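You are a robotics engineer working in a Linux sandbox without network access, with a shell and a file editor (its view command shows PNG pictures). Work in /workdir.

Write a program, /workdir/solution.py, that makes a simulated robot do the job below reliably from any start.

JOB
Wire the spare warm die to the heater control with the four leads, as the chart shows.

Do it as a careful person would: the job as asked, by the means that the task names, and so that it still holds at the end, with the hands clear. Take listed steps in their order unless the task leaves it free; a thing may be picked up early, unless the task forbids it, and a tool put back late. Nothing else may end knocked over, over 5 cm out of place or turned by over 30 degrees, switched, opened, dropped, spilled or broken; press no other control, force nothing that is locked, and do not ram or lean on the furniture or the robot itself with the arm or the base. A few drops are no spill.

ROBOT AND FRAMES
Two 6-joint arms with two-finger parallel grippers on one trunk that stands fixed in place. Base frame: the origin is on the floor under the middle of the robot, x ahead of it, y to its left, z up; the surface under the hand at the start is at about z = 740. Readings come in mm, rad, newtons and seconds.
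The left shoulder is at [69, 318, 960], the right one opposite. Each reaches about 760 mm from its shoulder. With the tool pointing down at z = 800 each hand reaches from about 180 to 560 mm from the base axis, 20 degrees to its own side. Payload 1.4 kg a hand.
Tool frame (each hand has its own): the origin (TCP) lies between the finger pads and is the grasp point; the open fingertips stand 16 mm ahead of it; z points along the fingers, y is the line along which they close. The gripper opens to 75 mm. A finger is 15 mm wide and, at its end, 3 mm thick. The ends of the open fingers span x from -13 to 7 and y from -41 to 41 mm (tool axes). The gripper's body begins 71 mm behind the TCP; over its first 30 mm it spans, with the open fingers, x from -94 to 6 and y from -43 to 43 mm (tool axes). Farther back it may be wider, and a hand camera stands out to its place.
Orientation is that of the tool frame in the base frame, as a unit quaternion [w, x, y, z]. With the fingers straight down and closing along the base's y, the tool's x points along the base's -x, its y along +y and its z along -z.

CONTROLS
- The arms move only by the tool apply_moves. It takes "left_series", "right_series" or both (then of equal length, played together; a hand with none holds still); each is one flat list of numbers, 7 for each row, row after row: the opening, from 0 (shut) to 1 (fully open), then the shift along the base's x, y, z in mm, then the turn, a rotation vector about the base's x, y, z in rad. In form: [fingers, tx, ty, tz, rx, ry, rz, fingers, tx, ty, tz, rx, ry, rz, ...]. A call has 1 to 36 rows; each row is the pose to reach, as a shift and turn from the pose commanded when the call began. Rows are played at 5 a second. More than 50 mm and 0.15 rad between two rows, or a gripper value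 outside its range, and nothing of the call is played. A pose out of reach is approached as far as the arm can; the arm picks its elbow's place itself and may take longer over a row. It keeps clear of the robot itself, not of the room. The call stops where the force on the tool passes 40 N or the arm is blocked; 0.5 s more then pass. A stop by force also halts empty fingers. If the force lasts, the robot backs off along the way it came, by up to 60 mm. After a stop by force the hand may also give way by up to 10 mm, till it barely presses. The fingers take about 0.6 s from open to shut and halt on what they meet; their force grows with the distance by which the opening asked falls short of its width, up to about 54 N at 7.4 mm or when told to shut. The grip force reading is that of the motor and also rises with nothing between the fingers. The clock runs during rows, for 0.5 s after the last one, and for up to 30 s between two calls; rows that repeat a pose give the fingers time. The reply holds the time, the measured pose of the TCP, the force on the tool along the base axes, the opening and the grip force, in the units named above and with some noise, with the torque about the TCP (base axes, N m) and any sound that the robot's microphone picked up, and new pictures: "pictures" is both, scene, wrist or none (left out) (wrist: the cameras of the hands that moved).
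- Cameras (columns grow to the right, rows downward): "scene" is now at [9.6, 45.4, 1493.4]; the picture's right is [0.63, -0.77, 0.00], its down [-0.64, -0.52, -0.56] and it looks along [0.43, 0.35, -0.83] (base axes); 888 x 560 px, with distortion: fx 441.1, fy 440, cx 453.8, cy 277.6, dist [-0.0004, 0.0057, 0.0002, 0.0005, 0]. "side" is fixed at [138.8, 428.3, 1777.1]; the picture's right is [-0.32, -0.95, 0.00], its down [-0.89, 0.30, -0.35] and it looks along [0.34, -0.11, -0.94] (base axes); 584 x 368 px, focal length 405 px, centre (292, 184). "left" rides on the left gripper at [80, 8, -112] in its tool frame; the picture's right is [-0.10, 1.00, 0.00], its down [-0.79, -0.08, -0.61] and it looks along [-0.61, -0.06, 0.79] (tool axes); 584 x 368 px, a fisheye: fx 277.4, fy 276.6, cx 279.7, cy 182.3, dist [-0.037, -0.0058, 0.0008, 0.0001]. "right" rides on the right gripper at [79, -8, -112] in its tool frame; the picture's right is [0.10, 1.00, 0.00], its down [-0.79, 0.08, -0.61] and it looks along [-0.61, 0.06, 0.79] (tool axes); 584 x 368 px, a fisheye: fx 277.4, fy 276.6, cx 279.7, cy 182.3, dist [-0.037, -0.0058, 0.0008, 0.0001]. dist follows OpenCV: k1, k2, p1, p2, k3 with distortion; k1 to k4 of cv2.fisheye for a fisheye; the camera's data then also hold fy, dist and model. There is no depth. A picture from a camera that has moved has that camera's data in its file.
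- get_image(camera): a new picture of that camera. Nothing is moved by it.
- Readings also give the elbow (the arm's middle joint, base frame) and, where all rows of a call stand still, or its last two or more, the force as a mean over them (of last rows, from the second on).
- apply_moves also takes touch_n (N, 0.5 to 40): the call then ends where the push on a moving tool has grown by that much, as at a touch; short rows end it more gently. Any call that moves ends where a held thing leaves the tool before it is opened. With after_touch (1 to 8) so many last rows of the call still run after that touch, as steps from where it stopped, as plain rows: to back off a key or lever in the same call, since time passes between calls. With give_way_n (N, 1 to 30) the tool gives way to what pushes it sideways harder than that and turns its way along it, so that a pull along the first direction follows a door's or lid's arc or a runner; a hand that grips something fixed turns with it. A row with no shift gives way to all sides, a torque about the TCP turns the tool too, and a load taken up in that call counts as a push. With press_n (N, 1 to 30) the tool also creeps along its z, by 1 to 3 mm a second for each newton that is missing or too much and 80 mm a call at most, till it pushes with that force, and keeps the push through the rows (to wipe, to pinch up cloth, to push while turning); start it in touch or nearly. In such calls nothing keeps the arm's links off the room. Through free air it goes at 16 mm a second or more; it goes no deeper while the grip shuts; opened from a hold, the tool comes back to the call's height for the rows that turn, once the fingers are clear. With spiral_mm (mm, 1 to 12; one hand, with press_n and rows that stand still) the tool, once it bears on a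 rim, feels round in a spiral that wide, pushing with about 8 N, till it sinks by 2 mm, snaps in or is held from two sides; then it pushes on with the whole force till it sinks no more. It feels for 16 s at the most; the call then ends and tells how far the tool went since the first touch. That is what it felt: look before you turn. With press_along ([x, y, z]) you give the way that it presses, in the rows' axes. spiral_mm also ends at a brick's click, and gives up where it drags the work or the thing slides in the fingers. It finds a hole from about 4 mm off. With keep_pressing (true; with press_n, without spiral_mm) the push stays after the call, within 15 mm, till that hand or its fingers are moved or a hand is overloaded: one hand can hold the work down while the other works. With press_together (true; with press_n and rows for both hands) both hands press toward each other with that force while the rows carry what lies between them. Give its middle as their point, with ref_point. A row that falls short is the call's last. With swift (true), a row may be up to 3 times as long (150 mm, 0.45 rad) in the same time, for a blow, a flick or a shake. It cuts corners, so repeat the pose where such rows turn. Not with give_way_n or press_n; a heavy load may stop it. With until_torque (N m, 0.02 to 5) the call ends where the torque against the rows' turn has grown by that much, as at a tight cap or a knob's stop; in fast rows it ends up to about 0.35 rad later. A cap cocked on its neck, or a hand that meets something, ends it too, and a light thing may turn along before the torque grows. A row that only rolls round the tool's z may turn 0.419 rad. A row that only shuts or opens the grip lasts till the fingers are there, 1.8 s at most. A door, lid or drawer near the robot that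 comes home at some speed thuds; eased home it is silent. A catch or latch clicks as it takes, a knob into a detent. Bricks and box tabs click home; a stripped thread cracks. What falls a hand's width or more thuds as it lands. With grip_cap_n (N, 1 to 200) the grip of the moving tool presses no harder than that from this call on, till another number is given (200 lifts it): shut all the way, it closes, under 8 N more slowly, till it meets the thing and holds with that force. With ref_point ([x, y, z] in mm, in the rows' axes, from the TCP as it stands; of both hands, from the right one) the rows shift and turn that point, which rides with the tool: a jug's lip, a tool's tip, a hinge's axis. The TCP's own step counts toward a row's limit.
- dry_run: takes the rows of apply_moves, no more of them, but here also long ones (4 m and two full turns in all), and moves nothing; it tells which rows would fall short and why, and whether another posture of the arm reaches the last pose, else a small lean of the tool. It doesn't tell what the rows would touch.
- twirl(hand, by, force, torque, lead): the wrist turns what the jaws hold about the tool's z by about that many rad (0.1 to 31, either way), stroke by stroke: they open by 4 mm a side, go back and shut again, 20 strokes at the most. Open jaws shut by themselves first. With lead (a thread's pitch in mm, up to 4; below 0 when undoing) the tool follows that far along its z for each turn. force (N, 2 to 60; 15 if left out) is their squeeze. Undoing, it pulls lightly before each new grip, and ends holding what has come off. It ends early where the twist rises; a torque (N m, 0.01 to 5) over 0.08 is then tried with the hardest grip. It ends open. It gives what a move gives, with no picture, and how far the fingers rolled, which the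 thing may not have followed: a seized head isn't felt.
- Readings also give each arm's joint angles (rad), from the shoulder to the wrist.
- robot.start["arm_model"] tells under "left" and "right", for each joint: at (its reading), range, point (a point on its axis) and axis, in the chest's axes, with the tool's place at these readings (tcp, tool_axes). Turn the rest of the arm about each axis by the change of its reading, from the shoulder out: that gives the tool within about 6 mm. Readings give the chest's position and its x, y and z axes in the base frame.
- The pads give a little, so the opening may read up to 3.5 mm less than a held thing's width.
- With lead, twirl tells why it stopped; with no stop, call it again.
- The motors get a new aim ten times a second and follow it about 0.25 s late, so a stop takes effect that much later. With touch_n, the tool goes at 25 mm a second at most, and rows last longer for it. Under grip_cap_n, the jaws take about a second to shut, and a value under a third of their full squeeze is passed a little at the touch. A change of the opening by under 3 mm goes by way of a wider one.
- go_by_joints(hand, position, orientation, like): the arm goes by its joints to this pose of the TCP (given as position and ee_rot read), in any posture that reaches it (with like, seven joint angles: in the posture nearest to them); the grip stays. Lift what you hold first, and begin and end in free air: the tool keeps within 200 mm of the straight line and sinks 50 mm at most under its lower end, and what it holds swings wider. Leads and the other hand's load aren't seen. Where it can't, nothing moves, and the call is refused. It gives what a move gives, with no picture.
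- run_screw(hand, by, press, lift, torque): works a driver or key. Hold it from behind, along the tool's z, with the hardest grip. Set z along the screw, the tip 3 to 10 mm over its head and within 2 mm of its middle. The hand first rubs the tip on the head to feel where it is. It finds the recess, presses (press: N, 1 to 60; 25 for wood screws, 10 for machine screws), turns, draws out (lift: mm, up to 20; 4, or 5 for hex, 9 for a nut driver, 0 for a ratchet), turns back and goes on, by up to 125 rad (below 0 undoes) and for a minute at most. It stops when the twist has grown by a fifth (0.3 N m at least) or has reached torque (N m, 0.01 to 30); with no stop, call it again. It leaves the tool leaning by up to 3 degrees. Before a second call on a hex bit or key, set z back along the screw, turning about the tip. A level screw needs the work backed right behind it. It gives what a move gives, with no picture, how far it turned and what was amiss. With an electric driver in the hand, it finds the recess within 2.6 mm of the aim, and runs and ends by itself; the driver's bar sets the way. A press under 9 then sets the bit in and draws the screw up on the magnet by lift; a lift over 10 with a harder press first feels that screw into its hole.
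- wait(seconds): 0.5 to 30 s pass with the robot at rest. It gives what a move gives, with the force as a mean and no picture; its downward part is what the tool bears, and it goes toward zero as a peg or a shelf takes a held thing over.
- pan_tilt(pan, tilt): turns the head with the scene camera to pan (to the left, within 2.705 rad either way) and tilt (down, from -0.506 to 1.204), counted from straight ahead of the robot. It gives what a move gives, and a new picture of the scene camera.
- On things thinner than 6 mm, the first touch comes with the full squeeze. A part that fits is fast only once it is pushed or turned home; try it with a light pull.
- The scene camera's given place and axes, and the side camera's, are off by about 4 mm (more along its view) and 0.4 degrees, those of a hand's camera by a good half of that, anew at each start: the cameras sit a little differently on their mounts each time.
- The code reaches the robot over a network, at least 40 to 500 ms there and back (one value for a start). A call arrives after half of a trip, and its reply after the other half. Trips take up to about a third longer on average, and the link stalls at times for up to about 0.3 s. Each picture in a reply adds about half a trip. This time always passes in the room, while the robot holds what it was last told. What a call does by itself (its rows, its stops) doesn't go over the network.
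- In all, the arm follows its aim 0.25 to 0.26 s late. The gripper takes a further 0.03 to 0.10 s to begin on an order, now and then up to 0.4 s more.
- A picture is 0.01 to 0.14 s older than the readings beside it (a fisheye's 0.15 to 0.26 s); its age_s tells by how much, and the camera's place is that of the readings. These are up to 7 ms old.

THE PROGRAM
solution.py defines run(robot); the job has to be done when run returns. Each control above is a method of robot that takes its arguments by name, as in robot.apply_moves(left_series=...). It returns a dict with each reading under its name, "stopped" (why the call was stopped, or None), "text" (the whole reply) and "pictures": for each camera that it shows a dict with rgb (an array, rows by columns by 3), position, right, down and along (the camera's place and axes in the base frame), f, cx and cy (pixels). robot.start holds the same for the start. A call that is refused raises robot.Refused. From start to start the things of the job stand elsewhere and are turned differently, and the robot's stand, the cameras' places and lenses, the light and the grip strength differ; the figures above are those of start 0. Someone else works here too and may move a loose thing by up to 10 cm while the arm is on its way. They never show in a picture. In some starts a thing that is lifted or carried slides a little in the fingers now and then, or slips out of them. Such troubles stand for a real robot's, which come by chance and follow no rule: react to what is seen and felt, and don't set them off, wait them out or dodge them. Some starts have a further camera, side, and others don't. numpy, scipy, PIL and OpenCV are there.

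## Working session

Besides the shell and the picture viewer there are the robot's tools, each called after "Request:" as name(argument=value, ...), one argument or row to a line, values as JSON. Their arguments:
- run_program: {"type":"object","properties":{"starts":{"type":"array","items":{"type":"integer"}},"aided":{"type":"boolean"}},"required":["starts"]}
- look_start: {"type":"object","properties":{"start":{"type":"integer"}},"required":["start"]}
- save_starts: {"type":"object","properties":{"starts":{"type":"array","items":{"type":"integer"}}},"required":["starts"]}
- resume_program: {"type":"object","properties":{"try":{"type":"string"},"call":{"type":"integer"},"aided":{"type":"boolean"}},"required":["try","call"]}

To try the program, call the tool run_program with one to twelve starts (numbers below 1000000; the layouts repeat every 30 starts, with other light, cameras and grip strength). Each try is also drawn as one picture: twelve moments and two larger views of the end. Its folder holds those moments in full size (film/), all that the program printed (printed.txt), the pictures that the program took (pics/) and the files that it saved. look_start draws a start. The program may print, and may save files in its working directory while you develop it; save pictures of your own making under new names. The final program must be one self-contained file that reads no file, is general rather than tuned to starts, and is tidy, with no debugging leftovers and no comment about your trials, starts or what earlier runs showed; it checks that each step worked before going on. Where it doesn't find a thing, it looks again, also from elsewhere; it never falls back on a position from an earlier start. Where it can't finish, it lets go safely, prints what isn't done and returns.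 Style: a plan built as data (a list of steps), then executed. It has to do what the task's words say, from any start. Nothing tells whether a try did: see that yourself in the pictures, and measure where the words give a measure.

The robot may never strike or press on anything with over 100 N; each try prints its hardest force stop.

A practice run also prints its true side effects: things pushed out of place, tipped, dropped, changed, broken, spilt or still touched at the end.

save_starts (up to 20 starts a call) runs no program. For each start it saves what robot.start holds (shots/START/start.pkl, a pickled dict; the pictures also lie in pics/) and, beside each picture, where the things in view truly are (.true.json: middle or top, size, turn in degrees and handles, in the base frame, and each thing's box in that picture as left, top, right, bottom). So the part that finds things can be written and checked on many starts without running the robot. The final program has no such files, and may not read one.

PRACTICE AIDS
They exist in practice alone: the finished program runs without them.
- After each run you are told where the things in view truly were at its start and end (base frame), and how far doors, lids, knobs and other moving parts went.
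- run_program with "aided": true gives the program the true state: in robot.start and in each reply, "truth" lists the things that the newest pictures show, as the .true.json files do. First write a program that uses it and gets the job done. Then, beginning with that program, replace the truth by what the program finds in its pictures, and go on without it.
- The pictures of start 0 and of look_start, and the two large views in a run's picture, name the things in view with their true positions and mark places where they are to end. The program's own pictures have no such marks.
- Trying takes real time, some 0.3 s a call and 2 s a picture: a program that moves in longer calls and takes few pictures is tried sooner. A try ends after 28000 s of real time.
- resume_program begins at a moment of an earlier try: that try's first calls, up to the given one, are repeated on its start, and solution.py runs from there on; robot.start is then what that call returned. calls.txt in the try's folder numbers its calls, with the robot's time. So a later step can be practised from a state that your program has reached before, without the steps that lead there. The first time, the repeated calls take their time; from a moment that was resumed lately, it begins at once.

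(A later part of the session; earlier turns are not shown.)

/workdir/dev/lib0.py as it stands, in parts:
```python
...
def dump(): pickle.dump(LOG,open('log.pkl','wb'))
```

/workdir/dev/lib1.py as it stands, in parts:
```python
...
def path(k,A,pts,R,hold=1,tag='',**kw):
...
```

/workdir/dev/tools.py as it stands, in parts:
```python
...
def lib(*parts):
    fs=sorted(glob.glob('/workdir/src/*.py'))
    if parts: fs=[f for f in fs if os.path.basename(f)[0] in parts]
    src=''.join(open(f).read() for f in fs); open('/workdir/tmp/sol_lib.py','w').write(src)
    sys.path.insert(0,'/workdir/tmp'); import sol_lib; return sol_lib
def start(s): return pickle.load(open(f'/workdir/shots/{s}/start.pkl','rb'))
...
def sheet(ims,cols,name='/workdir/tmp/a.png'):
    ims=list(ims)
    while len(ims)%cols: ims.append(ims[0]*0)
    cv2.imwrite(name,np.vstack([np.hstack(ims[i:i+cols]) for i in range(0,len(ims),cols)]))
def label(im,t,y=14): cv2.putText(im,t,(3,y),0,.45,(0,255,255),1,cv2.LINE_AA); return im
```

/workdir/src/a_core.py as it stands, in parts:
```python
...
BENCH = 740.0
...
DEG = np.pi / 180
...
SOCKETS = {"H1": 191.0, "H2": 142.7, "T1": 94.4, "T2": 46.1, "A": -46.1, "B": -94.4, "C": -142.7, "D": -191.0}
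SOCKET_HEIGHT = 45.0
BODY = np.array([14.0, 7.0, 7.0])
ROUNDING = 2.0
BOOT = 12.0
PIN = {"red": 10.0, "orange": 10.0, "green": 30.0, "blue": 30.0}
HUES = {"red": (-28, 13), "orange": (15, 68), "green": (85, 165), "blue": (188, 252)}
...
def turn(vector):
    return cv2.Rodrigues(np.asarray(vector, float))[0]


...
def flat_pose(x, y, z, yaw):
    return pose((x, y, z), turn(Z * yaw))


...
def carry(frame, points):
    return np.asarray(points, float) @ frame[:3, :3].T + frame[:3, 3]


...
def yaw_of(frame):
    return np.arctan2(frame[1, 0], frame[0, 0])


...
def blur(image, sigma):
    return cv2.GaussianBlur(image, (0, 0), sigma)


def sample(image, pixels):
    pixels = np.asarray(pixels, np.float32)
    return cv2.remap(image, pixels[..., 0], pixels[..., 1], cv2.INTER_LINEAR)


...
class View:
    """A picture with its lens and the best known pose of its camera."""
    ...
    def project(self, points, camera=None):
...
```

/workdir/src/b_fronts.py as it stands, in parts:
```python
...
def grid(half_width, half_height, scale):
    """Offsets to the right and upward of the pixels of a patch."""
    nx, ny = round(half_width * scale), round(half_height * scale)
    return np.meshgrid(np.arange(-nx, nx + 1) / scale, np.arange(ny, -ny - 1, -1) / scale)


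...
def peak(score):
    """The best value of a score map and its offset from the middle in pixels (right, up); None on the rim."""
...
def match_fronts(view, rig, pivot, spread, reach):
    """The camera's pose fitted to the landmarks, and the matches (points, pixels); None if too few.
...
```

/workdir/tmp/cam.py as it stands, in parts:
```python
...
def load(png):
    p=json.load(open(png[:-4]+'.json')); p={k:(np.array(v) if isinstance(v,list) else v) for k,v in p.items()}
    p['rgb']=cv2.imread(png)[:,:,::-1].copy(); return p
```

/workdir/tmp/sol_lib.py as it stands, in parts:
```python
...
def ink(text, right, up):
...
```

```bash
cd /workdir && cat src/b_fronts.py src/c_plugs.py
```

```text
# ---------------------------------------------------------------- the box fronts

# Letters as strokes about their middle, at the size of the socket labels.
GLYPHS = {
    "H": [[(-5.3, -7.1), (-5.3, 7.1)], [(5.3, -7.1), (5.3, 7.1)], [(-5.3, 0.2), (5.3, 0.2)]],
    "T": [[(-6, 7), (6, 7)], [(0, 7), (0, -7.1)]],
    "1": [[(-4.6, 4.2), (0, 7.1), (0.4, -7.1)], [(-4.5, -7.1), (4.8, -7.1)]],
    "2": [[(-4.4, 4.5), (-3, 6.5), (-0.3, 7.2), (2.4, 6.3), (3.6, 3.9), (2.5, 1.2), (-3, -3.8), (-4.5, -6.9), (4.2, -6.9)]],
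    "A": [[(-6.6, -7.1), (-0.8, 7.1), (0.6, 7.1), (6.4, -7.1)], [(-4.3, -2.9), (4.3, -2.9)]],
    "B": [[(-5.9, 0.3), (1.5, 0.3), (4.2, 1.4), (5.3, 3.9), (4.5, 6.1), (2, 7.1), (-5.9, 7.1), (-5.9, -7.2), (2, -7.2),
           (5, -6.1), (6.2, -3.3), (4.9, -0.8), (1.5, 0.3)]],
    "C": [[(6.1, 4.1), (4, 6.5), (0.5, 7.3), (-3.5, 6.1), (-5.7, 3.1), (-6.2, 0), (-5.7, -3.3), (-3.5, -6.4), (0.5, -7.5),
           (4, -6.7), (6.4, -4.2)]],
    "D": [[(-6, -7.2), (-6, 7.1), (0, 7.1), (3.8, 5.7), (5.9, 2.9), (6.4, 0), (5.8, -3.3), (3.6, -6.1), (0, -7.2), (-6, -7.2)]],
}
LABEL_HEIGHT = SOCKET_HEIGHT + 23.1
FINE = 2  # pixels per mm in straightened pictures


def letters(text):
    """Each letter of a label with its place to the right of the label's middle."""
    return zip(text, (0,) if len(text) == 1 else (-6.85, 9.0))


def grid(half_width, half_height, scale):
    """Offsets to the right and upward of the pixels of a patch."""
    nx, ny = round(half_width * scale), round(half_height * scale)
    return np.meshgrid(np.arange(-nx, nx + 1) / scale, np.arange(ny, -ny - 1, -1) / scale)


def ink(text, right, up):
    distance = np.full(right.shape, np.inf)
    for letter, offset in letters(text):
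        for stroke in GLYPHS[letter]:
            for (ax, ay), (bx, by) in zip(stroke, stroke[1:]):
                dx, dy, px, py = bx - ax, by - ay, right - offset - ax, up - ay
                along = np.clip((px * dx + py * dy) / (dx * dx + dy * dy), 0, 1)
                distance = np.minimum(distance, np.hypot(px - along * dx, py - along * dy))
    return ramp(distance, 1.8, 1.2)


def front_marks():
    """The landmarks on the fronts: their places in the rig's frame and their looks."""
    marks = []

    def add(y, z, look):
        marks.append((np.array([0, y, z]), blur(look.astype(np.float32), 0.7 * FINE)))

    for name, y in SOCKETS.items():
        on_die = len(name) == 1
        radius = np.hypot(*grid(*((12.5, 12.5) if on_die else (8, 8)), FINE))
        add(y, SOCKET_HEIGHT, ramp(radius, 3.5, 4) - (0.75 * ramp(radius, 10.2, 10.7) if on_die else 0))
        for letter, offset in letters(name):
            look = ink(letter, *grid(11 if on_die else 7.5, 10.5, FINE))
            add(y - offset, LABEL_HEIGHT, look if on_die else -look)
    right, up = grid(8, 9.5, FINE)
    for side, y in ((1, SOCKETS["T2"] + 29.8), (-1, SOCKETS["T2"] - 22.2)):
        add(y, SOCKET_HEIGHT + 43.4, -ramp(side * right, -0.25, 0.25) * ramp(np.abs(up), 7.25, 6.75))
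    return marks


MARKS = front_marks()


def mark_scores(view, camera, rig, reach):
    """For each landmark, how well it matches at each shift within reach of its expected place."""
    scores = []
    for place, look in MARKS:
        right, up = grid(look.shape[1] // 2 / FINE + reach, look.shape[0] // 2 / FINE + reach, FINE)
        pixels = view.project(carry(rig, place - right[..., None] * Y + up[..., None] * Z), camera)
        scores.append(np.nan_to_num(cv2.matchTemplate(sample(view.grey, pixels), look, cv2.TM_CCOEFF_NORMED)))
    return scores


def peak(score):
    """The best value of a score map and its offset from the middle in pixels (right, up); None on the rim."""
    row, col = np.unravel_index(score.argmax(), score.shape)
    if row in (0, score.shape[0] - 1) or col in (0, score.shape[1] - 1):
        return 0.0, None
    fine = [(line[0] - line[2]) / (2 * (line[0] - 2 * line[1] + line[2]) - 1e-9)
            for line in (score[row, col - 1:col + 2], score[row - 1:row + 2, col])]
    return score[row, col], np.array([col + fine[0] - score.shape[1] // 2, score.shape[0] // 2 - row - fine[1]])


def match_fronts(view, rig, pivot, spread, reach):
    """The camera's pose fitted to the landmarks, and the matches (points, pixels); None if too few.

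    The pose may differ from view.pose by a shift and a turn about pivot, of about spread (mm, rad).
    """
    about = pose(pivot)

    def camera_at(step):
        return about @ small_pose(step) @ inverse(about) @ view.pose

    camera = view.pose
    if reach > 5:
        best = 0
        for roll in (0, -3 * DEG, 3 * DEG):
            trial = camera_at(np.r_[0, 0, 0, rig[:3, 0] * roll])
            votes = sum(cv2.dilate(ramp(score, 0.55, 0.9), np.ones((9, 9))) for score in mark_scores(view, trial, rig, reach))
            value, offset = peak(blur(votes, 3))
            if value > best:
                best, camera = value, shifted(trial, rig[:3, :3] @ (Y * offset[0] - Z * offset[1]) / FINE)
    start = np.r_[carry(camera @ inverse(view.pose), pivot) - pivot, turn_vector(camera @ inverse(view.pose))]
    for window, slack in ((5, 2.0), (4, 0.7), (2.5, 0.3)):
        points, pixels = [], []
        for (place, _), score in zip(MARKS, mark_scores(view, camera, rig, window)):
            value, offset = peak(score)
            if value > 0.72:
                points.append(carry(rig, place))
                pixels.append(view.project(carry(rig, place - (Y * offset[0] - Z * offset[1]) / FINE), camera))
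        if len(points) < 4:
            return None
        points, pixels = np.array(points), np.array(pixels)
        start = robust_fit(lambda step: (view.project(points, camera_at(step)) - pixels).ravel() / slack, np.repeat(spread, 3), start)
        camera = camera_at(start)
    good = np.linalg.norm(view.project(points, camera) - pixels, axis=1) < 0.9
    return (camera, points[good], pixels[good]) if good.sum() >= 4 else None


# ---------------------------------------------------------------- plugs

CORNERS = np.array(list(itertools.product((-1, 1), repeat=3))) * (BODY - ROUNDING)


def outline_edges(view, tint, plug, reach):
    """Points round the plug's outline: place in the plug, outward normal, pixel of the colour's edge."""
    corners = view.project(carry(plug, CORNERS))
    scale = view.focal[0] / np.linalg.norm(plug[:3, 3] - view.pose[:3, 3])
    hull = cv2.convexHull(corners.astype(np.float32), returnPoints=False).ravel()
    boot = view.project(carry(plug, np.outer(-BODY[0] - np.linspace(0, BOOT + 12, 12), X)))
    steps = np.arange(-reach - 2.5, reach + 2.51, 0.5)
    found = []
    for a, b in zip(hull, np.roll(hull, -1)):
        side = corners[b] - corners[a]
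        length = np.linalg.norm(side)
        normal = np.array([side[1], -side[0]]) / max(length, 1e-6)
        normal *= np.sign(normal @ (corners[a] - corners.mean(axis=0)))
        count = int(length / 2)
        for share in (np.arange(count) + 0.5) / max(count, 1):
            rim = corners[a] + share * side + normal * ROUNDING * scale
            if np.linalg.norm(boot - rim, axis=1).min() < 4.2 * scale:
                continue
            line = sample(tint, (rim + steps[:, None] * normal)[None])[0]
            inside, outside = line[:-10], line[10:]
            fall = (line[3:-7] - line[7:-3]) * (outside < 0.5 * inside) * (inside > 8)
            best = np.argmax(fall * np.exp(-0.5 * (steps[5:-5] / reach) ** 2))
            if fall[best] > 3:
                slope = np.maximum(-np.diff(line[best + 1:best + 10]), 0) ** 2
                edge = slope @ (steps[best + 1:best + 9] + 0.25) / slope.sum()
                found.append((CORNERS[a] + share * (CORNERS[b] - CORNERS[a]), normal, rim + edge * normal))
            else:
                found.append(None)
    seen = [item for item in found if item]
    return [np.array(column) for column in zip(*seen)], len(found)


def fit_plug(view, colour, guess, spread, reaches=(5, 3, 2, 1.5)):
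    """The plug's pose fitted to its outline, and the share of the outline that agrees.

    spread tells how far guess may be off: along and about the plug's own axes.
    """
    tint, step, share = view.tint(colour), np.zeros(6), 0.0
    for reach in reaches:
        edges, total = outline_edges(view, tint, guess @ small_pose(step), reach)
        if not edges or len(edges[0]) < 6:
            return guess, 0.0
        places, normals, pixels = edges

        def misses(change):
            points = carry(guess @ small_pose(change), places)
            rounding = ROUNDING * view.focal[0] / np.linalg.norm(points - view.pose[:3, 3], axis=1)
            return ((pixels - view.project(points)) * normals).sum(axis=1) - rounding

        step = robust_fit(lambda change: misses(change) / (0.35 * reach), spread, step)
        share = (np.abs(misses(step)) < 1.0).sum() / total
    return guess @ small_pose(step), share
```

```bash
cd /workdir && cat dev/tools.py dev/lib0.py dev/lib1.py dev/e5.py tmp/grid.py tmp/t1.py
```

```text
import glob, json, pickle, sys, os
import numpy as np, cv2
np.set_printoptions(precision=2, suppress=True, linewidth=170)
def lib(*parts):
    fs=sorted(glob.glob('/workdir/src/*.py'))
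    if parts: fs=[f for f in fs if os.path.basename(f)[0] in parts]
    src=''.join(open(f).read() for f in fs); open('/workdir/tmp/sol_lib.py','w').write(src)
    sys.path.insert(0,'/workdir/tmp'); import sol_lib; return sol_lib
def start(s): return pickle.load(open(f'/workdir/shots/{s}/start.pkl','rb'))
def truth_of(s):
    th={}
    for f in glob.glob(f'/workdir/shots/{s}/pics/*.true.json'):
        for t in json.load(open(f))['things']: th[(t['name'],tuple(t['centre']))]=t
    return list(th.values())
def true_plugs(S,things):
    """colour -> list of body poses (flat), from the truth"""
    out={}
    for c in S.PIN:
        lead=[t for t in things if t['name']==c+' lead']; out[c]=[]
        for t in things:
            if t['name']==c+' plug' and lead:
                p=np.array(t['centre']); e=np.array(lead[0]['corners']); e=e[np.argmin(np.linalg.norm(e-p,axis=1))]
                d=p-e; d[2]=0; d/=np.linalg.norm(d)+1e-9; p=p+d*(1 if S.PIN[c]==10 else -9)
                out[c].append(S.flat_pose(*p,np.arctan2(d[1],d[0])))
    return out
def draw_plug(S,im,view,plug,colour,k=1,off=(0,0),c=(0,255,255)):
    import itertools
    P=S.carry(plug,np.array(list(itertools.product((-1,1),repeat=3)))*S.BODY); uv=(view.project(P)-off+.5)*k-.5
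    for i in range(8):
        for b in (1,2,4):
            if i&b==0: cv2.line(im,tuple((uv[i]*16).astype(int)),tuple((uv[i|b]*16).astype(int)),c,1,cv2.LINE_AA,4)
    uv=(view.project(S.carry(plug,[[14,0,0],[14+S.PIN[colour],0,0],[-14,0,0],[-26,0,0]]))-off+.5)*k-.5
    for a in (0,2): cv2.line(im,tuple((uv[a]*16).astype(int)),tuple((uv[a+1]*16).astype(int)),(255,0,255),1,cv2.LINE_AA,4)
def crop_plug(S,view,plug,colour,r=40,k=4,more=()):
    u,v=view.project(plug[:3,3]).round().astype(int)
    im=cv2.getRectSubPix(view.rgb,(2*r+1,2*r+1),(float(u),float(v)))[:,:,::-1]; im=cv2.resize(im,None,fx=k,fy=k,interpolation=cv2.INTER_CUBIC)
    draw_plug(S,im,view,plug,colour,k,(u-r,v-r))
    for m in more: draw_plug(S,im,view,m,colour,k,(u-r,v-r),(255,255,255))
    return im[::-1,::-1].copy() if view.fisheye else im
def sheet(ims,cols,name='/workdir/tmp/a.png'):
    ims=list(ims)
    while len(ims)%cols: ims.append(ims[0]*0)
    cv2.imwrite(name,np.vstack([np.hstack(ims[i:i+cols]) for i in range(0,len(ims),cols)]))
def label(im,t,y=14): cv2.putText(im,t,(3,y),0,.45,(0,255,255),1,cv2.LINE_AA); return im
import pickle
import numpy as np
from scipy.spatial.transform import Rotation as Rot
np.set_printoptions(precision=2, suppress=True, linewidth=160)
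LOG=[]
def tool_rot(yaw, pitch):
    return (Rot.from_euler('z', yaw, degrees=True)*Rot.from_euler('y', 180-pitch, degrees=True)).as_matrix()
def q2m(q): return Rot.from_quat([q[1],q[2],q[3],q[0]]).as_matrix()
class Arm:
    def __init__(s, robot, side):
        s.r=robot; s.side=side; s.take(robot.start); s.g=s.w/75
        s.cp=s.p.copy(); s.cR=s.R.copy()
    def take(s, r):
        s.last=r; s.p=np.array(r[s.side+'_position']); s.R=q2m(r[s.side+'_ee_rot']); s.w=r[s.side+'_grip_width']; s.F=np.array(r[s.side+'_contact_force'])
    def go(s, p=None, R=None, g=None, step=30, hold=1, rel=False, tag='', **kw):
        if g is not None: s.g=g
        p=s.cp if p is None else np.array(p,float); R=s.cR if R is None else R
        d=p-s.cp; w=Rot.from_matrix(R@s.cR.T).as_rotvec()
        n=int(max(1,np.ceil(np.linalg.norm(d)/step),np.ceil(np.linalg.norm(w)/0.12)))
        rows=[[s.g,*(d*k/n),*(w*k/n)] for k in range(1,n+1)]
        rows+= [rows[-1]]*hold
        r=s.r.apply_moves(**{s.side+'_series':[float(x) for row in rows for x in row]}, **kw)
        s.cp=p; s.cR=R; s.take(r); LOG.append((tag,s.side,p,R,r))
        print(tag,s.side,'t',r['time_s'],'cmd',p,'err',s.p-p,np.degrees(Rot.from_matrix(s.R@R.T).as_rotvec()),'F',s.F,'w',s.w,r[s.side+'_grip_force'],r['stopped'])
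        return r
def dump(): pickle.dump(LOG,open('log.pkl','wb'))
J6=[0,1,3,4,5,6]
class Kin:
    def __init__(s,st,side):
        m=st['arm_model'][side]; C=np.array(st['chest axes']).T; o=np.array(st['chest position'])
        s.q0=np.array(m['at'])[J6]; s.rng=np.array(m['range'])[J6]; s.pt=np.array(m['point'])[J6]@C.T+o; s.ax=np.array(m['axis'])[J6]@C.T
        s.ax/=np.linalg.norm(s.ax,axis=1)[:,None]
        s.p0=C@m['tcp']+o; s.R0=C@np.array(m['tool_axes']).T
    def fk(s,q):
        R=np.eye(3); t=np.zeros(3); A=[];P=[]
        for i in range(6):
            a=R@s.ax[i]; p=R@s.pt[i]+t; A.append(a);P.append(p)
            r=Rot.from_rotvec(a*(q[i]-s.q0[i])).as_matrix(); R=r@R; t=r@(t-p)+p
        p=R@s.p0+t; A=np.array(A)
        return p,R@s.R0,np.vstack([np.cross(A,p-np.array(P)).T,A.T])
    def ik(s,p,R,q):
        q=q.copy()
        for i in range(20):
            a,B,J=s.fk(q); q+=np.linalg.solve(J,np.r_[p-a,Rot.from_matrix(R@B.T).as_rotvec()])
        return q
KP=np.array([80,80,80,10,10,10.])*1000
def plug(r,name,near):
    t=[t for t in r['truth'] if t['name']==name+' plug']
    t=min(t,key=lambda t:np.linalg.norm(np.array(t['centre'])-near)); return t['centre'],t['tilt']
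def jq(A): return np.array(A.last[A.side+'_joint angles'])[J6]
def ff(k,A,p,R,F):
    q=k.ik(np.array(p,float),R,jq(A)); J=k.fk(q)[2]
    a,B,_=k.fk(q+J[:3].T@np.array(F,float)/KP); return a,B
def path(k,A,pts,R,hold=1,tag='',**kw):
    rows=[]
    for p,F in pts:
        a,B=ff(k,A,p,R,F); new=np.array([A.g,*(a-A.cp),*Rot.from_matrix(B@A.cR.T).as_rotvec()]); old=rows[-1] if rows else np.r_[A.g,np.zeros(6)]
        n=int(np.ceil(max(.5,np.linalg.norm((new-old)[1:4])/25,np.linalg.norm((new-old)[4:])/.1)))
        rows+=[old+(new-old)*i/n for i in range(1,n+1)]
    rows+=[rows[-1]]*hold
    r=A.r.apply_moves(**{A.side+'_series':[float(x) for row in rows for x in row]}, **kw)
    A.cp=a;A.cR=B;A.take(r); LOG.append((tag,A.side,a,B,r))
    if r['stopped']: print(r['stopped'])
    return r
def snd(r): return [x for x in r['text'].split('\n') if 'sound' in x or 'click' in x or 'heard' in x]
def run(robot):
    L=Arm(robot,'left'); L.g=0; k=Kin(robot.start,'left')
    R=tool_rot(-2.5,36.5)
    L.cp=np.array([508.44,519.84,791.6]); L.cR=R
    X=np.array([1.,0,0])
    for n,(dy,dz) in enumerate([(0,0),(1,0),(2,0),(3,0),(-1,0),(-2,0),(-3,0),(0,1),(0,2),(0,3),(0,-1),(0,-2),(0,-3),(0,0)]):
        goal=np.array([509.5,521.1+dy,793.4+dz]); c=goal.copy()
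        for i in range(6):
            path(k,L,[(c,0*X)],R)
            e=goal-L.p
            if np.abs(e[1:]).max()<.5 and abs(e[0])<1.5: break
            c=c+.7*e
        print('peck',dy,dz,'at',L.p,i,plug(L.last,'red',L.p))
        for d,f in [(3,0),(4,1.5),(5,4),(6,7)]:
            r=path(k,L,[(c+d*X,f*X)],R,hold=1)
            print('    ',d,f,L.p,np.degrees(Rot.from_matrix(L.R@R.T).as_rotvec()),plug(r,'red',L.p),snd(r))
        if n==13:
            for d,f in [(12,7),(14,9),(14,11),(14,13),(14,16),(14,5),(14,0),(14,-2),(14,-4),(14,-6),(14,-8),(14,-10),(14,-13),(14,-16),(14,-20)]:
                r=path(k,L,[(c+d*X,f*X)],R,hold=2,**({'pictures':'wrist'} if f in(0,16) else {}))
                print('    ',d,f,L.p,np.degrees(Rot.from_matrix(L.R@R.T).as_rotvec()),r['left_mean force'],plug(r,'red',L.p),snd(r))
                if L.p[0]<510: break
        for f in (0,-3,-6,-9,-12):
            path(k,L,[(c-2*X,f*X)],R,hold=1)
            if L.p[0]<511: break
        print('   out at',f)
    dump()
import sys,cv2,numpy as np
# grid.py out cols scale files...
out,cols,sc=sys.argv[1],int(sys.argv[2]),float(sys.argv[3])
ims=[]
for f in sys.argv[4:]:
    im=cv2.imread(f)
    if f.endswith('left.png') or f.endswith('right.png'): im=im[::-1,::-1].copy()
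    im=cv2.resize(im,(int(584*sc),int(368*sc)),interpolation=cv2.INTER_CUBIC)
    cv2.putText(im,f.split('/')[-1][:-4],(3,16),0,.6,(0,255,255),1); ims.append(im)
while len(ims)%cols: ims.append(ims[0]*0)
cv2.imwrite(out,np.vstack([np.hstack(ims[i:i+cols]) for i in range(0,len(ims),cols)]))
import sys; sys.path.insert(0,'/workdir/dev')
from tools import *
import time
S=lib('a','b','c')
rig=S.flat_pose(540.2,329.15,740,0.0009)
for f in ('005','007'):
  for tag,side,p,R,r in pickle.load(open(f'/workdir/runs/{f}_start13/log.pkl','rb')):
    if 'left' not in r['pictures']: continue
    v=S.View(r['pictures']['left']); tcp=np.array(r['left_position']); t=time.time()
    m=S.match_fronts(v,rig,tcp,(8,4*S.DEG),18)
    if m is None: print(tag,None); continue
    E=m[0]@S.inverse(v.pose)
    print(tag,len(m[1]),'rms %.2f'%np.sqrt(((v.project(m[1],m[0])-m[2])**2).mean()),S.carry(E,tcp)-tcp,S.turn_vector(E)/S.DEG,'%.2fs'%(time.time()-t))
```

View /workdir/start0/pics/000_scene.png

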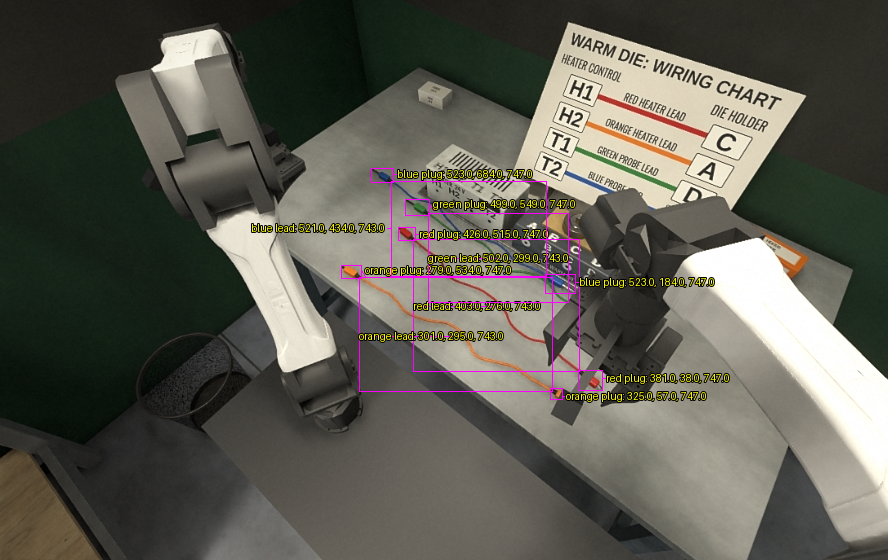

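```bash
cd /workdir && ls shots/3 shots/3/pics runs/007_start13 runs/007_start13/pics && cat shots/3/pics/*scene*.true.json | head -c 3000; cat start0/pics/000_scene.json; nproc; python3 -c "import cv2,scipy,numpy;print(cv2.__version__,scipy.__version__,numpy.__version__)"
```

```text
runs/007_start13:
calls.txt
film
film.png
log.pkl
pics
printed.txt
solution.py

runs/007_start13/pics:
000_left.json
000_left.png
000_right.json
000_right.png
000_scene.json
000_scene.png
000_side.json
000_side.png
003_left.json
003_left.png
012_left.json
012_left.png
013_left.json
013_left.png
014_left.json
014_left.png
016_left.json
016_left.png
017_left.json
017_left.png
019_left.json
019_left.png
020_left.json
020_left.png
021_left.json
021_left.png
022_left.json
022_left.png
023_left.json
023_left.png
023_scene.json
023_scene.png
024_left.json
024_left.png
025_left.json
025_left.png
026_left.json
026_left.png
026_scene.json
026_scene.png

shots/3:
pics
start.pkl

shots/3/pics:
000_left.json
000_left.png
000_left.true.json
000_right.json
000_right.png
000_right.true.json
000_scene.json
000_scene.png
000_scene.true.json
000_side.json
000_side.png
000_side.true.json
{"time_s": 0.0, "things": [{"name": "red lead", "centre": [374.0, 188.0, 743.0], "corners": [[522.0, 30.0, 747.0], [522.0, 30.0, 747.0], [227.0, 348.0, 747.0], [227.0, 348.0, 747.0]], "top_z": 747.0, "box": [308, 231, 491, 328]}, {"name": "red plug", "centre": [212.0, 365.0, 747.0], "size": [14.0, 14.0, 50.0], "yaw": 171.0, "tilt": 90, "foot_top_z": [740.0, 754.0], "box": [284, 326, 309, 340]}, {"name": "red plug", "centre": [537.0, 13.0, 747.0], "size": [14.0, 14.0, 50.0], "yaw": -94.0, "tilt": 90, "foot_top_z": [740.0, 754.0], "box": [491, 221, 509, 234]}, {"name": "orange lead", "centre": [393.0, -8.0, 743.0], "corners": [[536.0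, -172.0, 747.0], [536.0, -172.0, 747.0], [253.0, 157.0, 747.0], [253.0, 157.0, 747.0]], "top_z": 747.0, "box": [406, 242, 584, 334]}, {"name": "orange plug", "centre": [238.0, 174.0, 747.0], "size": [14.0, 14.0, 50.0], "yaw": 157.0, "tilt": 90, "foot_top_z": [740.0, 754.0], "box": [383, 332, 406, 346]}, {"name": "orange plug", "centre": [550.0, -189.0, 747.0], "size": [14.0, 14.0, 50.0], "yaw": -88.0, "tilt": 90, "foot_top_z": [740.0, 754.0], "box": [582, 232, 601, 243]}, {"name": "green lead", "centre": [437.0, 236.0, 743.0], "corners": [[592.0, 83.0, 747.0], [592.0, 83.0, 747.0], [297.0, 401.0, 747.0], [297.0, 401.0, 747.0]], "top_z": 747.0, "box": [296, 203, 473, 291]}, {"name": "green plug", "centre": [274.0, 425.0, 747.0], "size": [14.0, 14.0, 70.0], "yaw": 169.0, "tilt": 90, "foot_top_z": [740.0, 754.0], "box": [263, 290, 297, 308]}, {"name": "green plug", "centre": [614.0, 59.0, 747.0], "size": [14.0, 14.0, 70.0], "yaw": -46.0, "tilt": 90, "foot_top_z": [740.0, 754.0], "box": [473, 191, 498, 205]}, {"name": "blue lead", "centre": [382.0, 74.0, 743.0], "corners": [[224.0, 223.0, 747.0], [539.0, -76.0, 747.0], [539.0, -76.0, 747.0], [224.0, 223.0, 747.0]], "top_z": 747.0, "box": [369, 233, 540, 341]}, {"name": "blue plug", "centre": [200.0, 246.0, 747.0], "size": [14.0, 14.0, 70.0], "yaw": 114.0, "tilt": 90, "foot_top_z": [740.0, 754.0], "box": [344, 339, 370, 356]}, {"name": "blue plug", "centre": [563.0, -99.0, 747.0], "size": [14.0, 14.0, 70.0], "yaw": -25.0, "tilt": 90, "foot_top_z": [740.0, 754.0], "box": [539, 218, 563, 235]}, {"name": "wiring chart", "centre": [611.0, 403.0, 903.0], "size": [420.0, 193.0, 325.0], "yaw": -51.0, "tilt": 0, "foot_top_z": [740.0, 1065.0], "box": [163, -2, 438, 240]}]}{"position": [9.6, 45.4, 1493.4], "right": [0.6327, -0.7744, 0.0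], "down": [-0.6417, -0.5242, -0.5598], "along": [0.4335, 0.3542, -0.8286], "f": 441.1, "cx": 453.8, "cy": 277.6, "fy": 440.0, "dist": [-0.0004, 0.0057, 0.0002, 0.0005, 0], "model": "radial", "age_s": 0.016}2
4.12.0 1.16.1 2.3.5
```

```bash
cd /workdir && python3 tmp/grid.py tmp/a.png 3 1.0 runs/007_start13/pics/0{03,12,13,14,16,17,19,21,25}_left.png && cat runs/007_start13/printed.txt | cut -c1-220 | head -50
```

```text
a left t 2.2 cmd [350. 480. 930.] err [1.5 1.2 2. ] [ 0.13 -0.24 -0.32] F [-2.1 -1.1  0. ] w 75.0 0.0 None
hover left t 4.9 cmd [440. 505. 800.] err [-1.7  0.1  1. ] [-0.03 -0.36 -0.2 ] F [-2.7  0.1  1.3] w 32.5 0.1 None
low left t 6.1 cmd [440. 515. 765.] err [0.8 1.8 2.2] [ 0.41 -0.49 -0.07] F [0.4 0.5 1.5] w 32.5 0.1 None
down left t 7.2 cmd [440. 515. 760.] err [1.2 1.5 2.9] [ 0.41 -0.33 -0.02] F [-0.4  0.   0.4] w 32.5 0.1 None
down left t 8.3 cmd [440. 515. 756.] err [1.1 1.3 3.1] [ 0.33 -0.26  0.  ] F [ 0.1 -0.1  0.5] w 32.5 0.1 None
down left t 9.3 cmd [440. 515. 753.] err [1.7 0.7 2.9] [ 0.31 -0.39 -0.12] F [-0.1  0.   1.8] w 32.5 0.0 None
down left t 10.4 cmd [440. 515. 750.] err [1.6 0.9 5.8] [ 0.41 -0.49 -0.07] F [ 1.1 -0.8  3. ] w 32.5 0.2 None
down left t 11.4 cmd [440. 515. 747.] err [1.5 1.1 8.6] [ 0.41 -0.33 -0.02] F [-0.6 -0.9  5.2] w 32.7 0.6 None
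down left t 12.5 cmd [440. 515. 744.] err [ 1.4  1.2 11.4] [ 0.49 -0.36 -0.2 ] F [-0.4 -1.1  6.2] w 32.7 0.9 None
up left t 13.5 cmd [440. 515. 752.] err [1.3 1.3 4.3] [ 0.49 -0.36 -0.2 ] F [2.4 0.8 2.1] w 32.5 0.1 None
shut left t 15.7 cmd [440. 515. 752.] err [1.  1.2 4.2] [ 0.46 -0.23 -0.07] F [0.8 0.2 0.7] w 13.1 49.8 None
{'name': 'red plug', 'centre': [444.0, 520.0, 748.0], 'size': [14.0, 14.0, 50.0], 'yaw': 172.0, 'tilt': 89, 'foot_top_z': [740.0, 755.0]}
lift left t 17.0 cmd [440. 515. 812.] err [-1.7  1.6 -2. ] [-0.03  0.41  0.04] F [-0.8 -0.2 -1.3] w 13.1 50.3 None
{'name': 'red plug', 'centre': [441.0, 521.0, 801.0], 'size': [14.0, 14.0, 50.0], 'yaw': 163.0, 'tilt': 89, 'foot_top_z': [793.0, 809.0]}
turn left t 20.8 cmd [470. 520. 820.] err [-1.1 -1.3  0.1] [-0.15  0.03  0.04] F [-0.2 -1.8  0.3] w 13.1 50.3 None
{'name': 'red plug', 'centre': [473.0, 516.0, 811.0], 'size': [14.0, 14.0, 50.0], 'yaw': 111.0, 'tilt': 91, 'foot_top_z': [804.0, 819.0]}
pre left t 22.1 cmd [495. 520. 790.] err [-3.7  0.1  1.3] [-0.44  0.15 -0.18] F [-2.5 -1.3  0.7] w 13.1 50.1 None
{'name': 'red plug', 'centre': [495.0, 519.0, 783.0], 'size': [14.0, 14.0, 50.0], 'yaw': 109.0, 'tilt': 91, 'foot_top_z': [775.0, 791.0]}
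servo left t 23.2 cmd [507.16 520.96 790.8 ] err [-3.36  0.14  0.9 ] [-0.23 -0.22 -0.11] F [-2.4 -1.2  0.7] w 13.1 49.7 None
{'name': 'red plug', 'centre': [507.0, 520.0, 783.0], 'size': [14.0, 14.0, 50.0], 'yaw': 115.0, 'tilt': 91, 'foot_top_z': [776.0, 791.0]}
servo left t 24.3 cmd [509.72 521.12 791.6 ] err [-2.52  1.08  1.1 ] [-0.23 -0.22 -0.11] F [-2.6 -1.8  0. ] w 13.1 50.1 None
{'name': 'red plug', 'centre': [511.0, 521.0, 784.0], 'size': [14.0, 14.0, 50.0], 'yaw': 117.0, 'tilt': 91, 'foot_top_z': [776.0, 792.0]}
servo left t 25.4 cmd [509.08 520.48 791.6 ] err [-1.88  1.72  1.1 ] [-0.23 -0.22 -0.11] F [-2.1 -0.3  0.1] w 13.1 50.2 None
{'name': 'red plug', 'centre': [511.0, 521.0, 784.0], 'size': [14.0, 14.0, 50.0], 'yaw': 117.0, 'tilt': 91, 'foot_top_z': [776.0, 792.0]}
servo left t 26.6 cmd [508.44 519.84 791.6 ] err [-0.64  1.26  1.2 ] [-0.23 -0.22 -0.11] F [-0.8  0.1  0.4] w 13.1 50.1 None
{'name': 'red plug', 'centre': [511.0, 520.0, 784.0], 'size': [14.0, 14.0, 50.0], 'yaw': 116.0, 'tilt': 91, 'foot_top_z': [776.0, 792.0]}
spiral left t 45.1 cmd [508.44 519.84 791.6 ] err [7.16 0.56 7.  ] [-3.18 12.55  0.87] F [-18.3  -1.9  10.4] w 13.1 49.9 None
time_s: 45.1
left_position: [515.6, 520.4, 798.6]
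left_ee_rot: [0.208, 0.004, 0.978, -0.033]
left_contact_force: [-18.3, -1.9, 10.4]
left_mean force: [-16.6, -2.72, 8.25]
left_moment: [-0.14, -1.21, -0.28]
left_grip_width: 13.1
left_grip_force: 49.9
left_joint angles: [-0.496, 0.892, 0.0, 1.276, 0.63, 1.316, -0.459]
left_elbow: [257.9, 407.1, 1126.0]
right_position: [314.7, -348.1, 944.8]
right_ee_rot: [-0.004, 0.0, 1.0, -0.007]
right_contact_force: [-1.1, 0.6, 0.4]
right_mean force: [-0.03, 0.02, 0.03]
right_moment: [0.05, -0.02, -0.02]
right_grip_width: 75.0
right_grip_force: 0.1
right_joint angles: [-0.15, 0.133, 0.0, 1.826, 1.19, 1.587, -0.15]
right_elbow: [113.9, -308.2, 1222.1]
left joints allow a turn about the tool's z of: [1.571, -2.618]
the left tool went since the first touch: [-1.0, 0.0, 4.8]
chest position: [-0.6, -0.4, 960.3]
chest axes: [[1.0, 0.0, 0.0007], [0.0, 1.0, 0.0003], [-0.0007, -0.0003, 1.0]]
```

View /workdir/tmp/a.png

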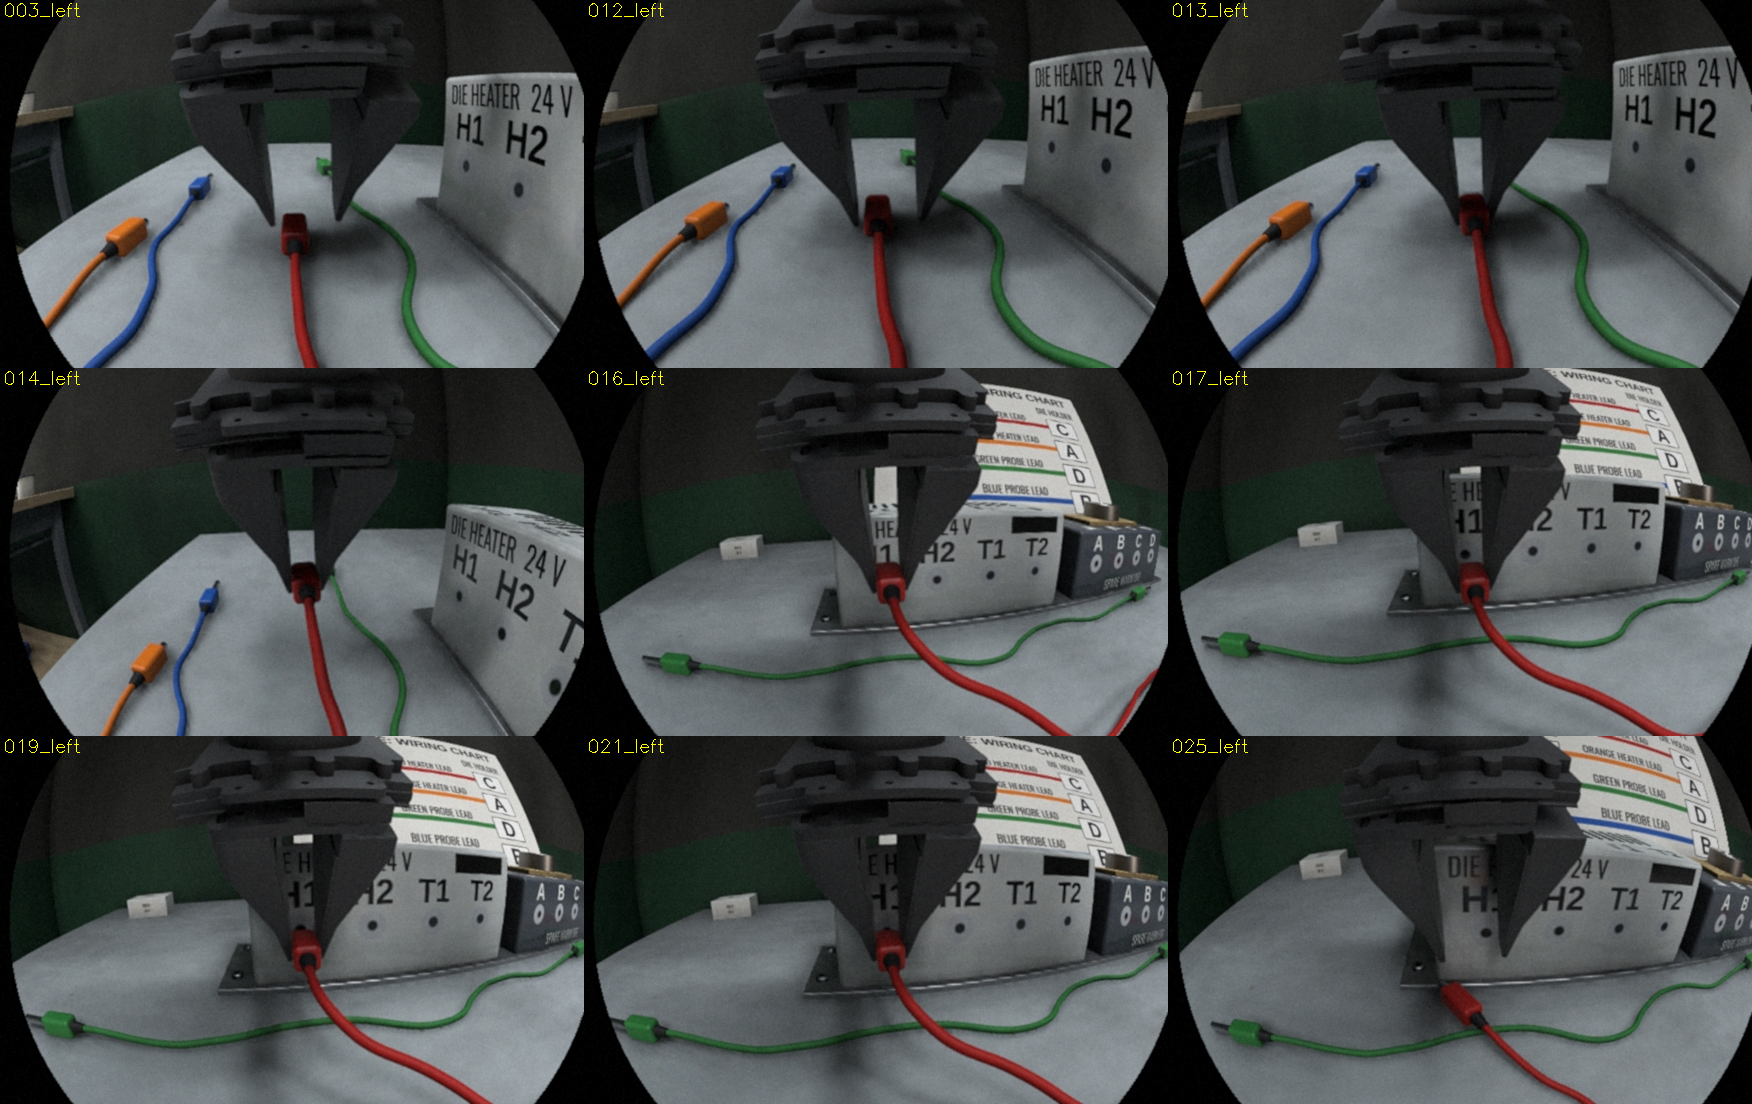

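```bash
cd /workdir && cat > tmp/r1.py <<'E'
import sys; sys.path.insert(0,'/workdir/dev')
from tools import *
S=lib('a','b','c')
rig=S.flat_pose(540.2,329.15,740,0.0009)
st=start(13); ims=[]
log=pickle.load(open('/workdir/runs/005_start13/log.pkl','rb'))
def rect(v,z,cam=None):
    r,u=S.grid(250,90,3); P=np.stack([u+50,-r,np.full(r.shape,z)],-1)
    im=S.sample(v.rgb,v.project(S.carry(rig,P),cam))[:,:,::-1].copy()
    for y in range(-240,241,20): cv2.line(im,(750-3*y,0),(750-3*y,8),(0,255,255)); cv2.putText(im,str(y),(740-3*y,20),0,.35,(0,255,255))
    for x in range(-20,141,20): cv2.line(im,(0,270-3*(x-50)),(8,270-3*(x-50)),(0,255,255)); cv2.putText(im,str(x),(10,274-3*(x-50)),0,.35,(0,255,255))
    return im
v=S.View(st['pictures']['scene']); ims.append(rect(v,97))
for tag,side,p,R,r in log:
    print(tag,p,list(r['pictures']))
best=None
for tag,side,p,R,r in log:
    if 'left' not in r['pictures']: continue
    v=S.View(r['pictures']['left']); m=S.match_fronts(v,rig,np.array(r['left_position']),(8,4*S.DEG),18)
    if m and (best is None or m[0][2,3]>best[1][2,3]): best=(v,m[0])
print(best[1][:3,3]); ims.append(rect(best[0],97,best[1]))
sheet(ims,1)
E
python3 tmp/r1.py
```

```text
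a [300. 480. 930.] []
v [420. 450. 850.] ['left']
v [470. 450. 800.] ['left']
v [480. 500. 800.] ['left']
v [480. 400. 800.] ['left']
v [480. 330. 800.] ['left']
v [470. 210. 800.] ['left']
v [480. 260. 800.] ['left']
v [480. 160. 800.] ['left']
v [400. 200. 880.] ['left']
v [380. 330. 830.] ['left']
v [420. 420. 900.] ['left']
v [480. 330. 930.] ['left']
side [350. 130. 900.] []
r [ 330. -100.  980.] []
r [370.  30. 930.] ['scene', 'right']
side [350. 130. 900.] []
im None ['right']
side [350. 150. 900.] ['left']
im None ['right']
[ 396.73  332.95 1044.15]
```

View /workdir/tmp/a.png

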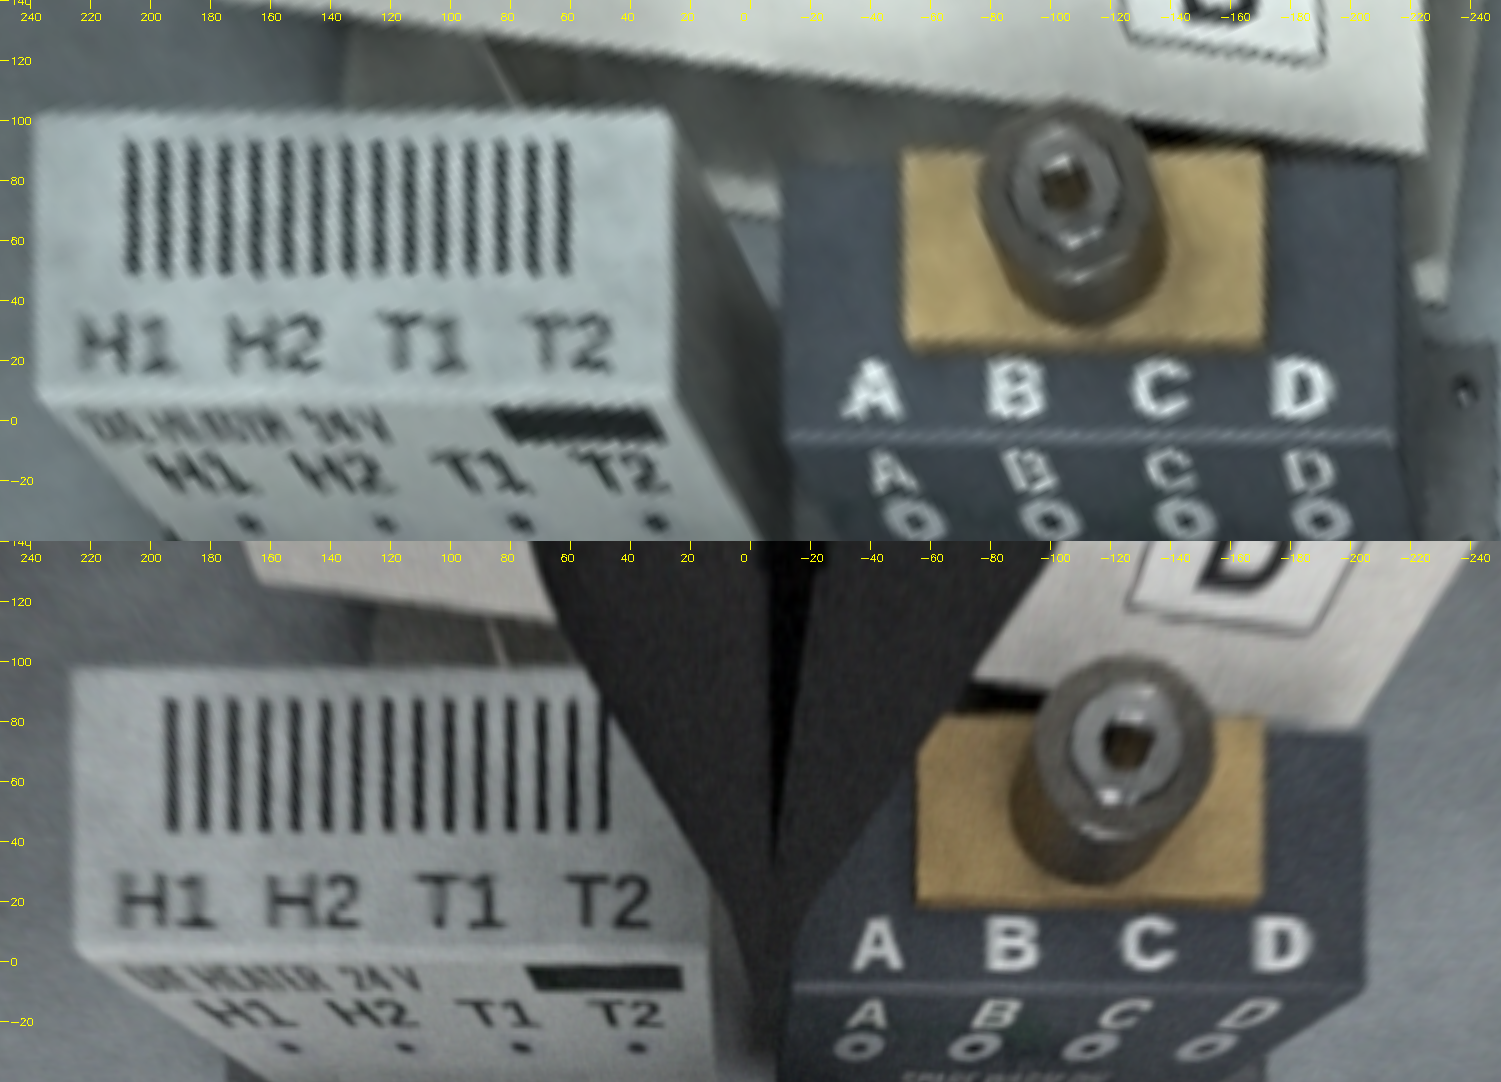

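```bash
cd /workdir && cat > src/d_survey.py <<'E'
# ---------------------------------------------------------------- the view from above

def bench_map(view, image, height, centre, half_size, scale, yaw=0.0):
    """image straightened onto a level plane, up being along yaw; and the place of each pixel."""
    right, up = grid(*half_size, scale)
    points = carry(flat_pose(*centre[:2], BENCH + height, yaw), np.stack([up, -right, 0 * up], axis=-1))
    return sample(image, view.project(points)), points


def top_looks(scale):
    """The looks of the two box tops: each with its middle in the rig's frame."""
    right, up = grid(BOX_SIZE[1] / 2 - 3, BOX_SIZE[0] / 2 - 3, scale)
    depth = up + BOX_SIZE[0] / 2
    for side, height in BOX_HEIGHTS.items():
        middle = side * BOX_MIDDLE
        look = sum(ink(name, right - middle + y, depth - 16) for name, y in SOCKETS.items() if side * y > 0)
        if side > 0:
            look = -look - (0.5 + 0.5 * np.cos(right * 2 * np.pi / 10.05)) * (np.abs(right) < 73) * (np.abs(depth - 61) < 22)
        else:
            look = look + 0.25 * (np.abs(right) < 60) * (depth > 32)
        yield np.array([BOX_SIZE[0] / 2, middle, height]), blur(look.astype(np.float32), 1.2 * scale)


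def find_rig(view):
    """The rig's frame from the looks of the box tops, and how well they match."""
    scale, half = 0.5, np.array([500.0, 500.0])
    looks = list(top_looks(scale))

    def search(centre, half, yaws):
        best = (-1.0, None)
        for yaw in yaws:
            total = 0
            for (middle, look), weight in zip(looks, (0.6, 0.4)):
                margin = np.array(look.shape[::-1]) // 2 / scale
                image, _ = bench_map(view, view.grey, middle[2], centre + turn(Z * yaw) @ middle, half + margin, scale, yaw)
                total = total + weight * np.nan_to_num(cv2.matchTemplate(image, look, cv2.TM_CCOEFF_NORMED))
            value, offset = peak(total)
            if value > best[0] and offset is not None:
                best = value, flat_pose(*(centre + turn(Z * yaw) @ (X * offset[1] - Y * offset[0]) / scale)[:2], BENCH, yaw)
        return best

    value, rig = search(np.array([500.0, 250.0, 0.0]), half, np.arange(-75, 91, 3) * DEG)
    value, rig = search(rig[:3, 3], half / 25, yaw_of(rig) + np.arange(-3, 3.1, 0.5) * DEG)
    return rig, value


E
python3 - <<'E'
import re
s=open('/workdir/src/a_core.py').read()
s=s.replace("SOCKET_HEIGHT = 45.0\n","SOCKET_HEIGHT = 45.0\nBOX_SIZE = (92.0, 208.0)\nBOX_MIDDLE = 118.5\nBOX_HEIGHTS = {1: 101.0, -1: 83.0}  # the heater on the left, the die holder on the right\n")
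open('/workdir/src/a_core.py','w').write(s)
E
cat > tmp/r2.py <<'E'
import sys; sys.path.insert(0,'/workdir/dev')
from tools import *
import time
S=lib('a','b','c','d')
ims=[]; out={}
for s in range(50):
    try: st=start(s)
    except: continue
    v=S.View(st['pictures']['scene']); t=time.time(); rig,val=S.find_rig(v); out[s]=rig
    print(s,rig[:2,3],'%.1f'%(S.yaw_of(rig)/S.DEG),'%.2f'%val,'%.1fs'%(time.time()-t))
    if s<30:
        im,_=S.bench_map(v,v.rgb,92,S.carry(rig,[30,0,0]),(260,90),.9,S.yaw_of(rig)); ims.append(label(im[:,:,::-1].copy(),str(s)))
pickle.dump(out,open('/workdir/tmp/rigs.pkl','wb'))
sheet(ims,4)
E
python3 tmp/r2.py
```

```text
0 [540.89 336.76] 0.0 0.76 3.2s
1 [529.71 328.79] 0.0 0.48 3.3s
2 [543.06 325.25] -0.5 0.79 3.2s
3 [495.06 191.97] 45.0 0.44 3.1sTraceback (most recent call last):
  File "/workdir/tmp/r2.py", line 10, in <module>
    print(s,rig[:2,3],'%.1f'%(S.yaw_of(rig)/S.DEG),'%.2f'%val,'%.1fs'%(time.time()-t))
            ~~~^^^^^^
TypeError: 'NoneType' object is not subscriptable
```

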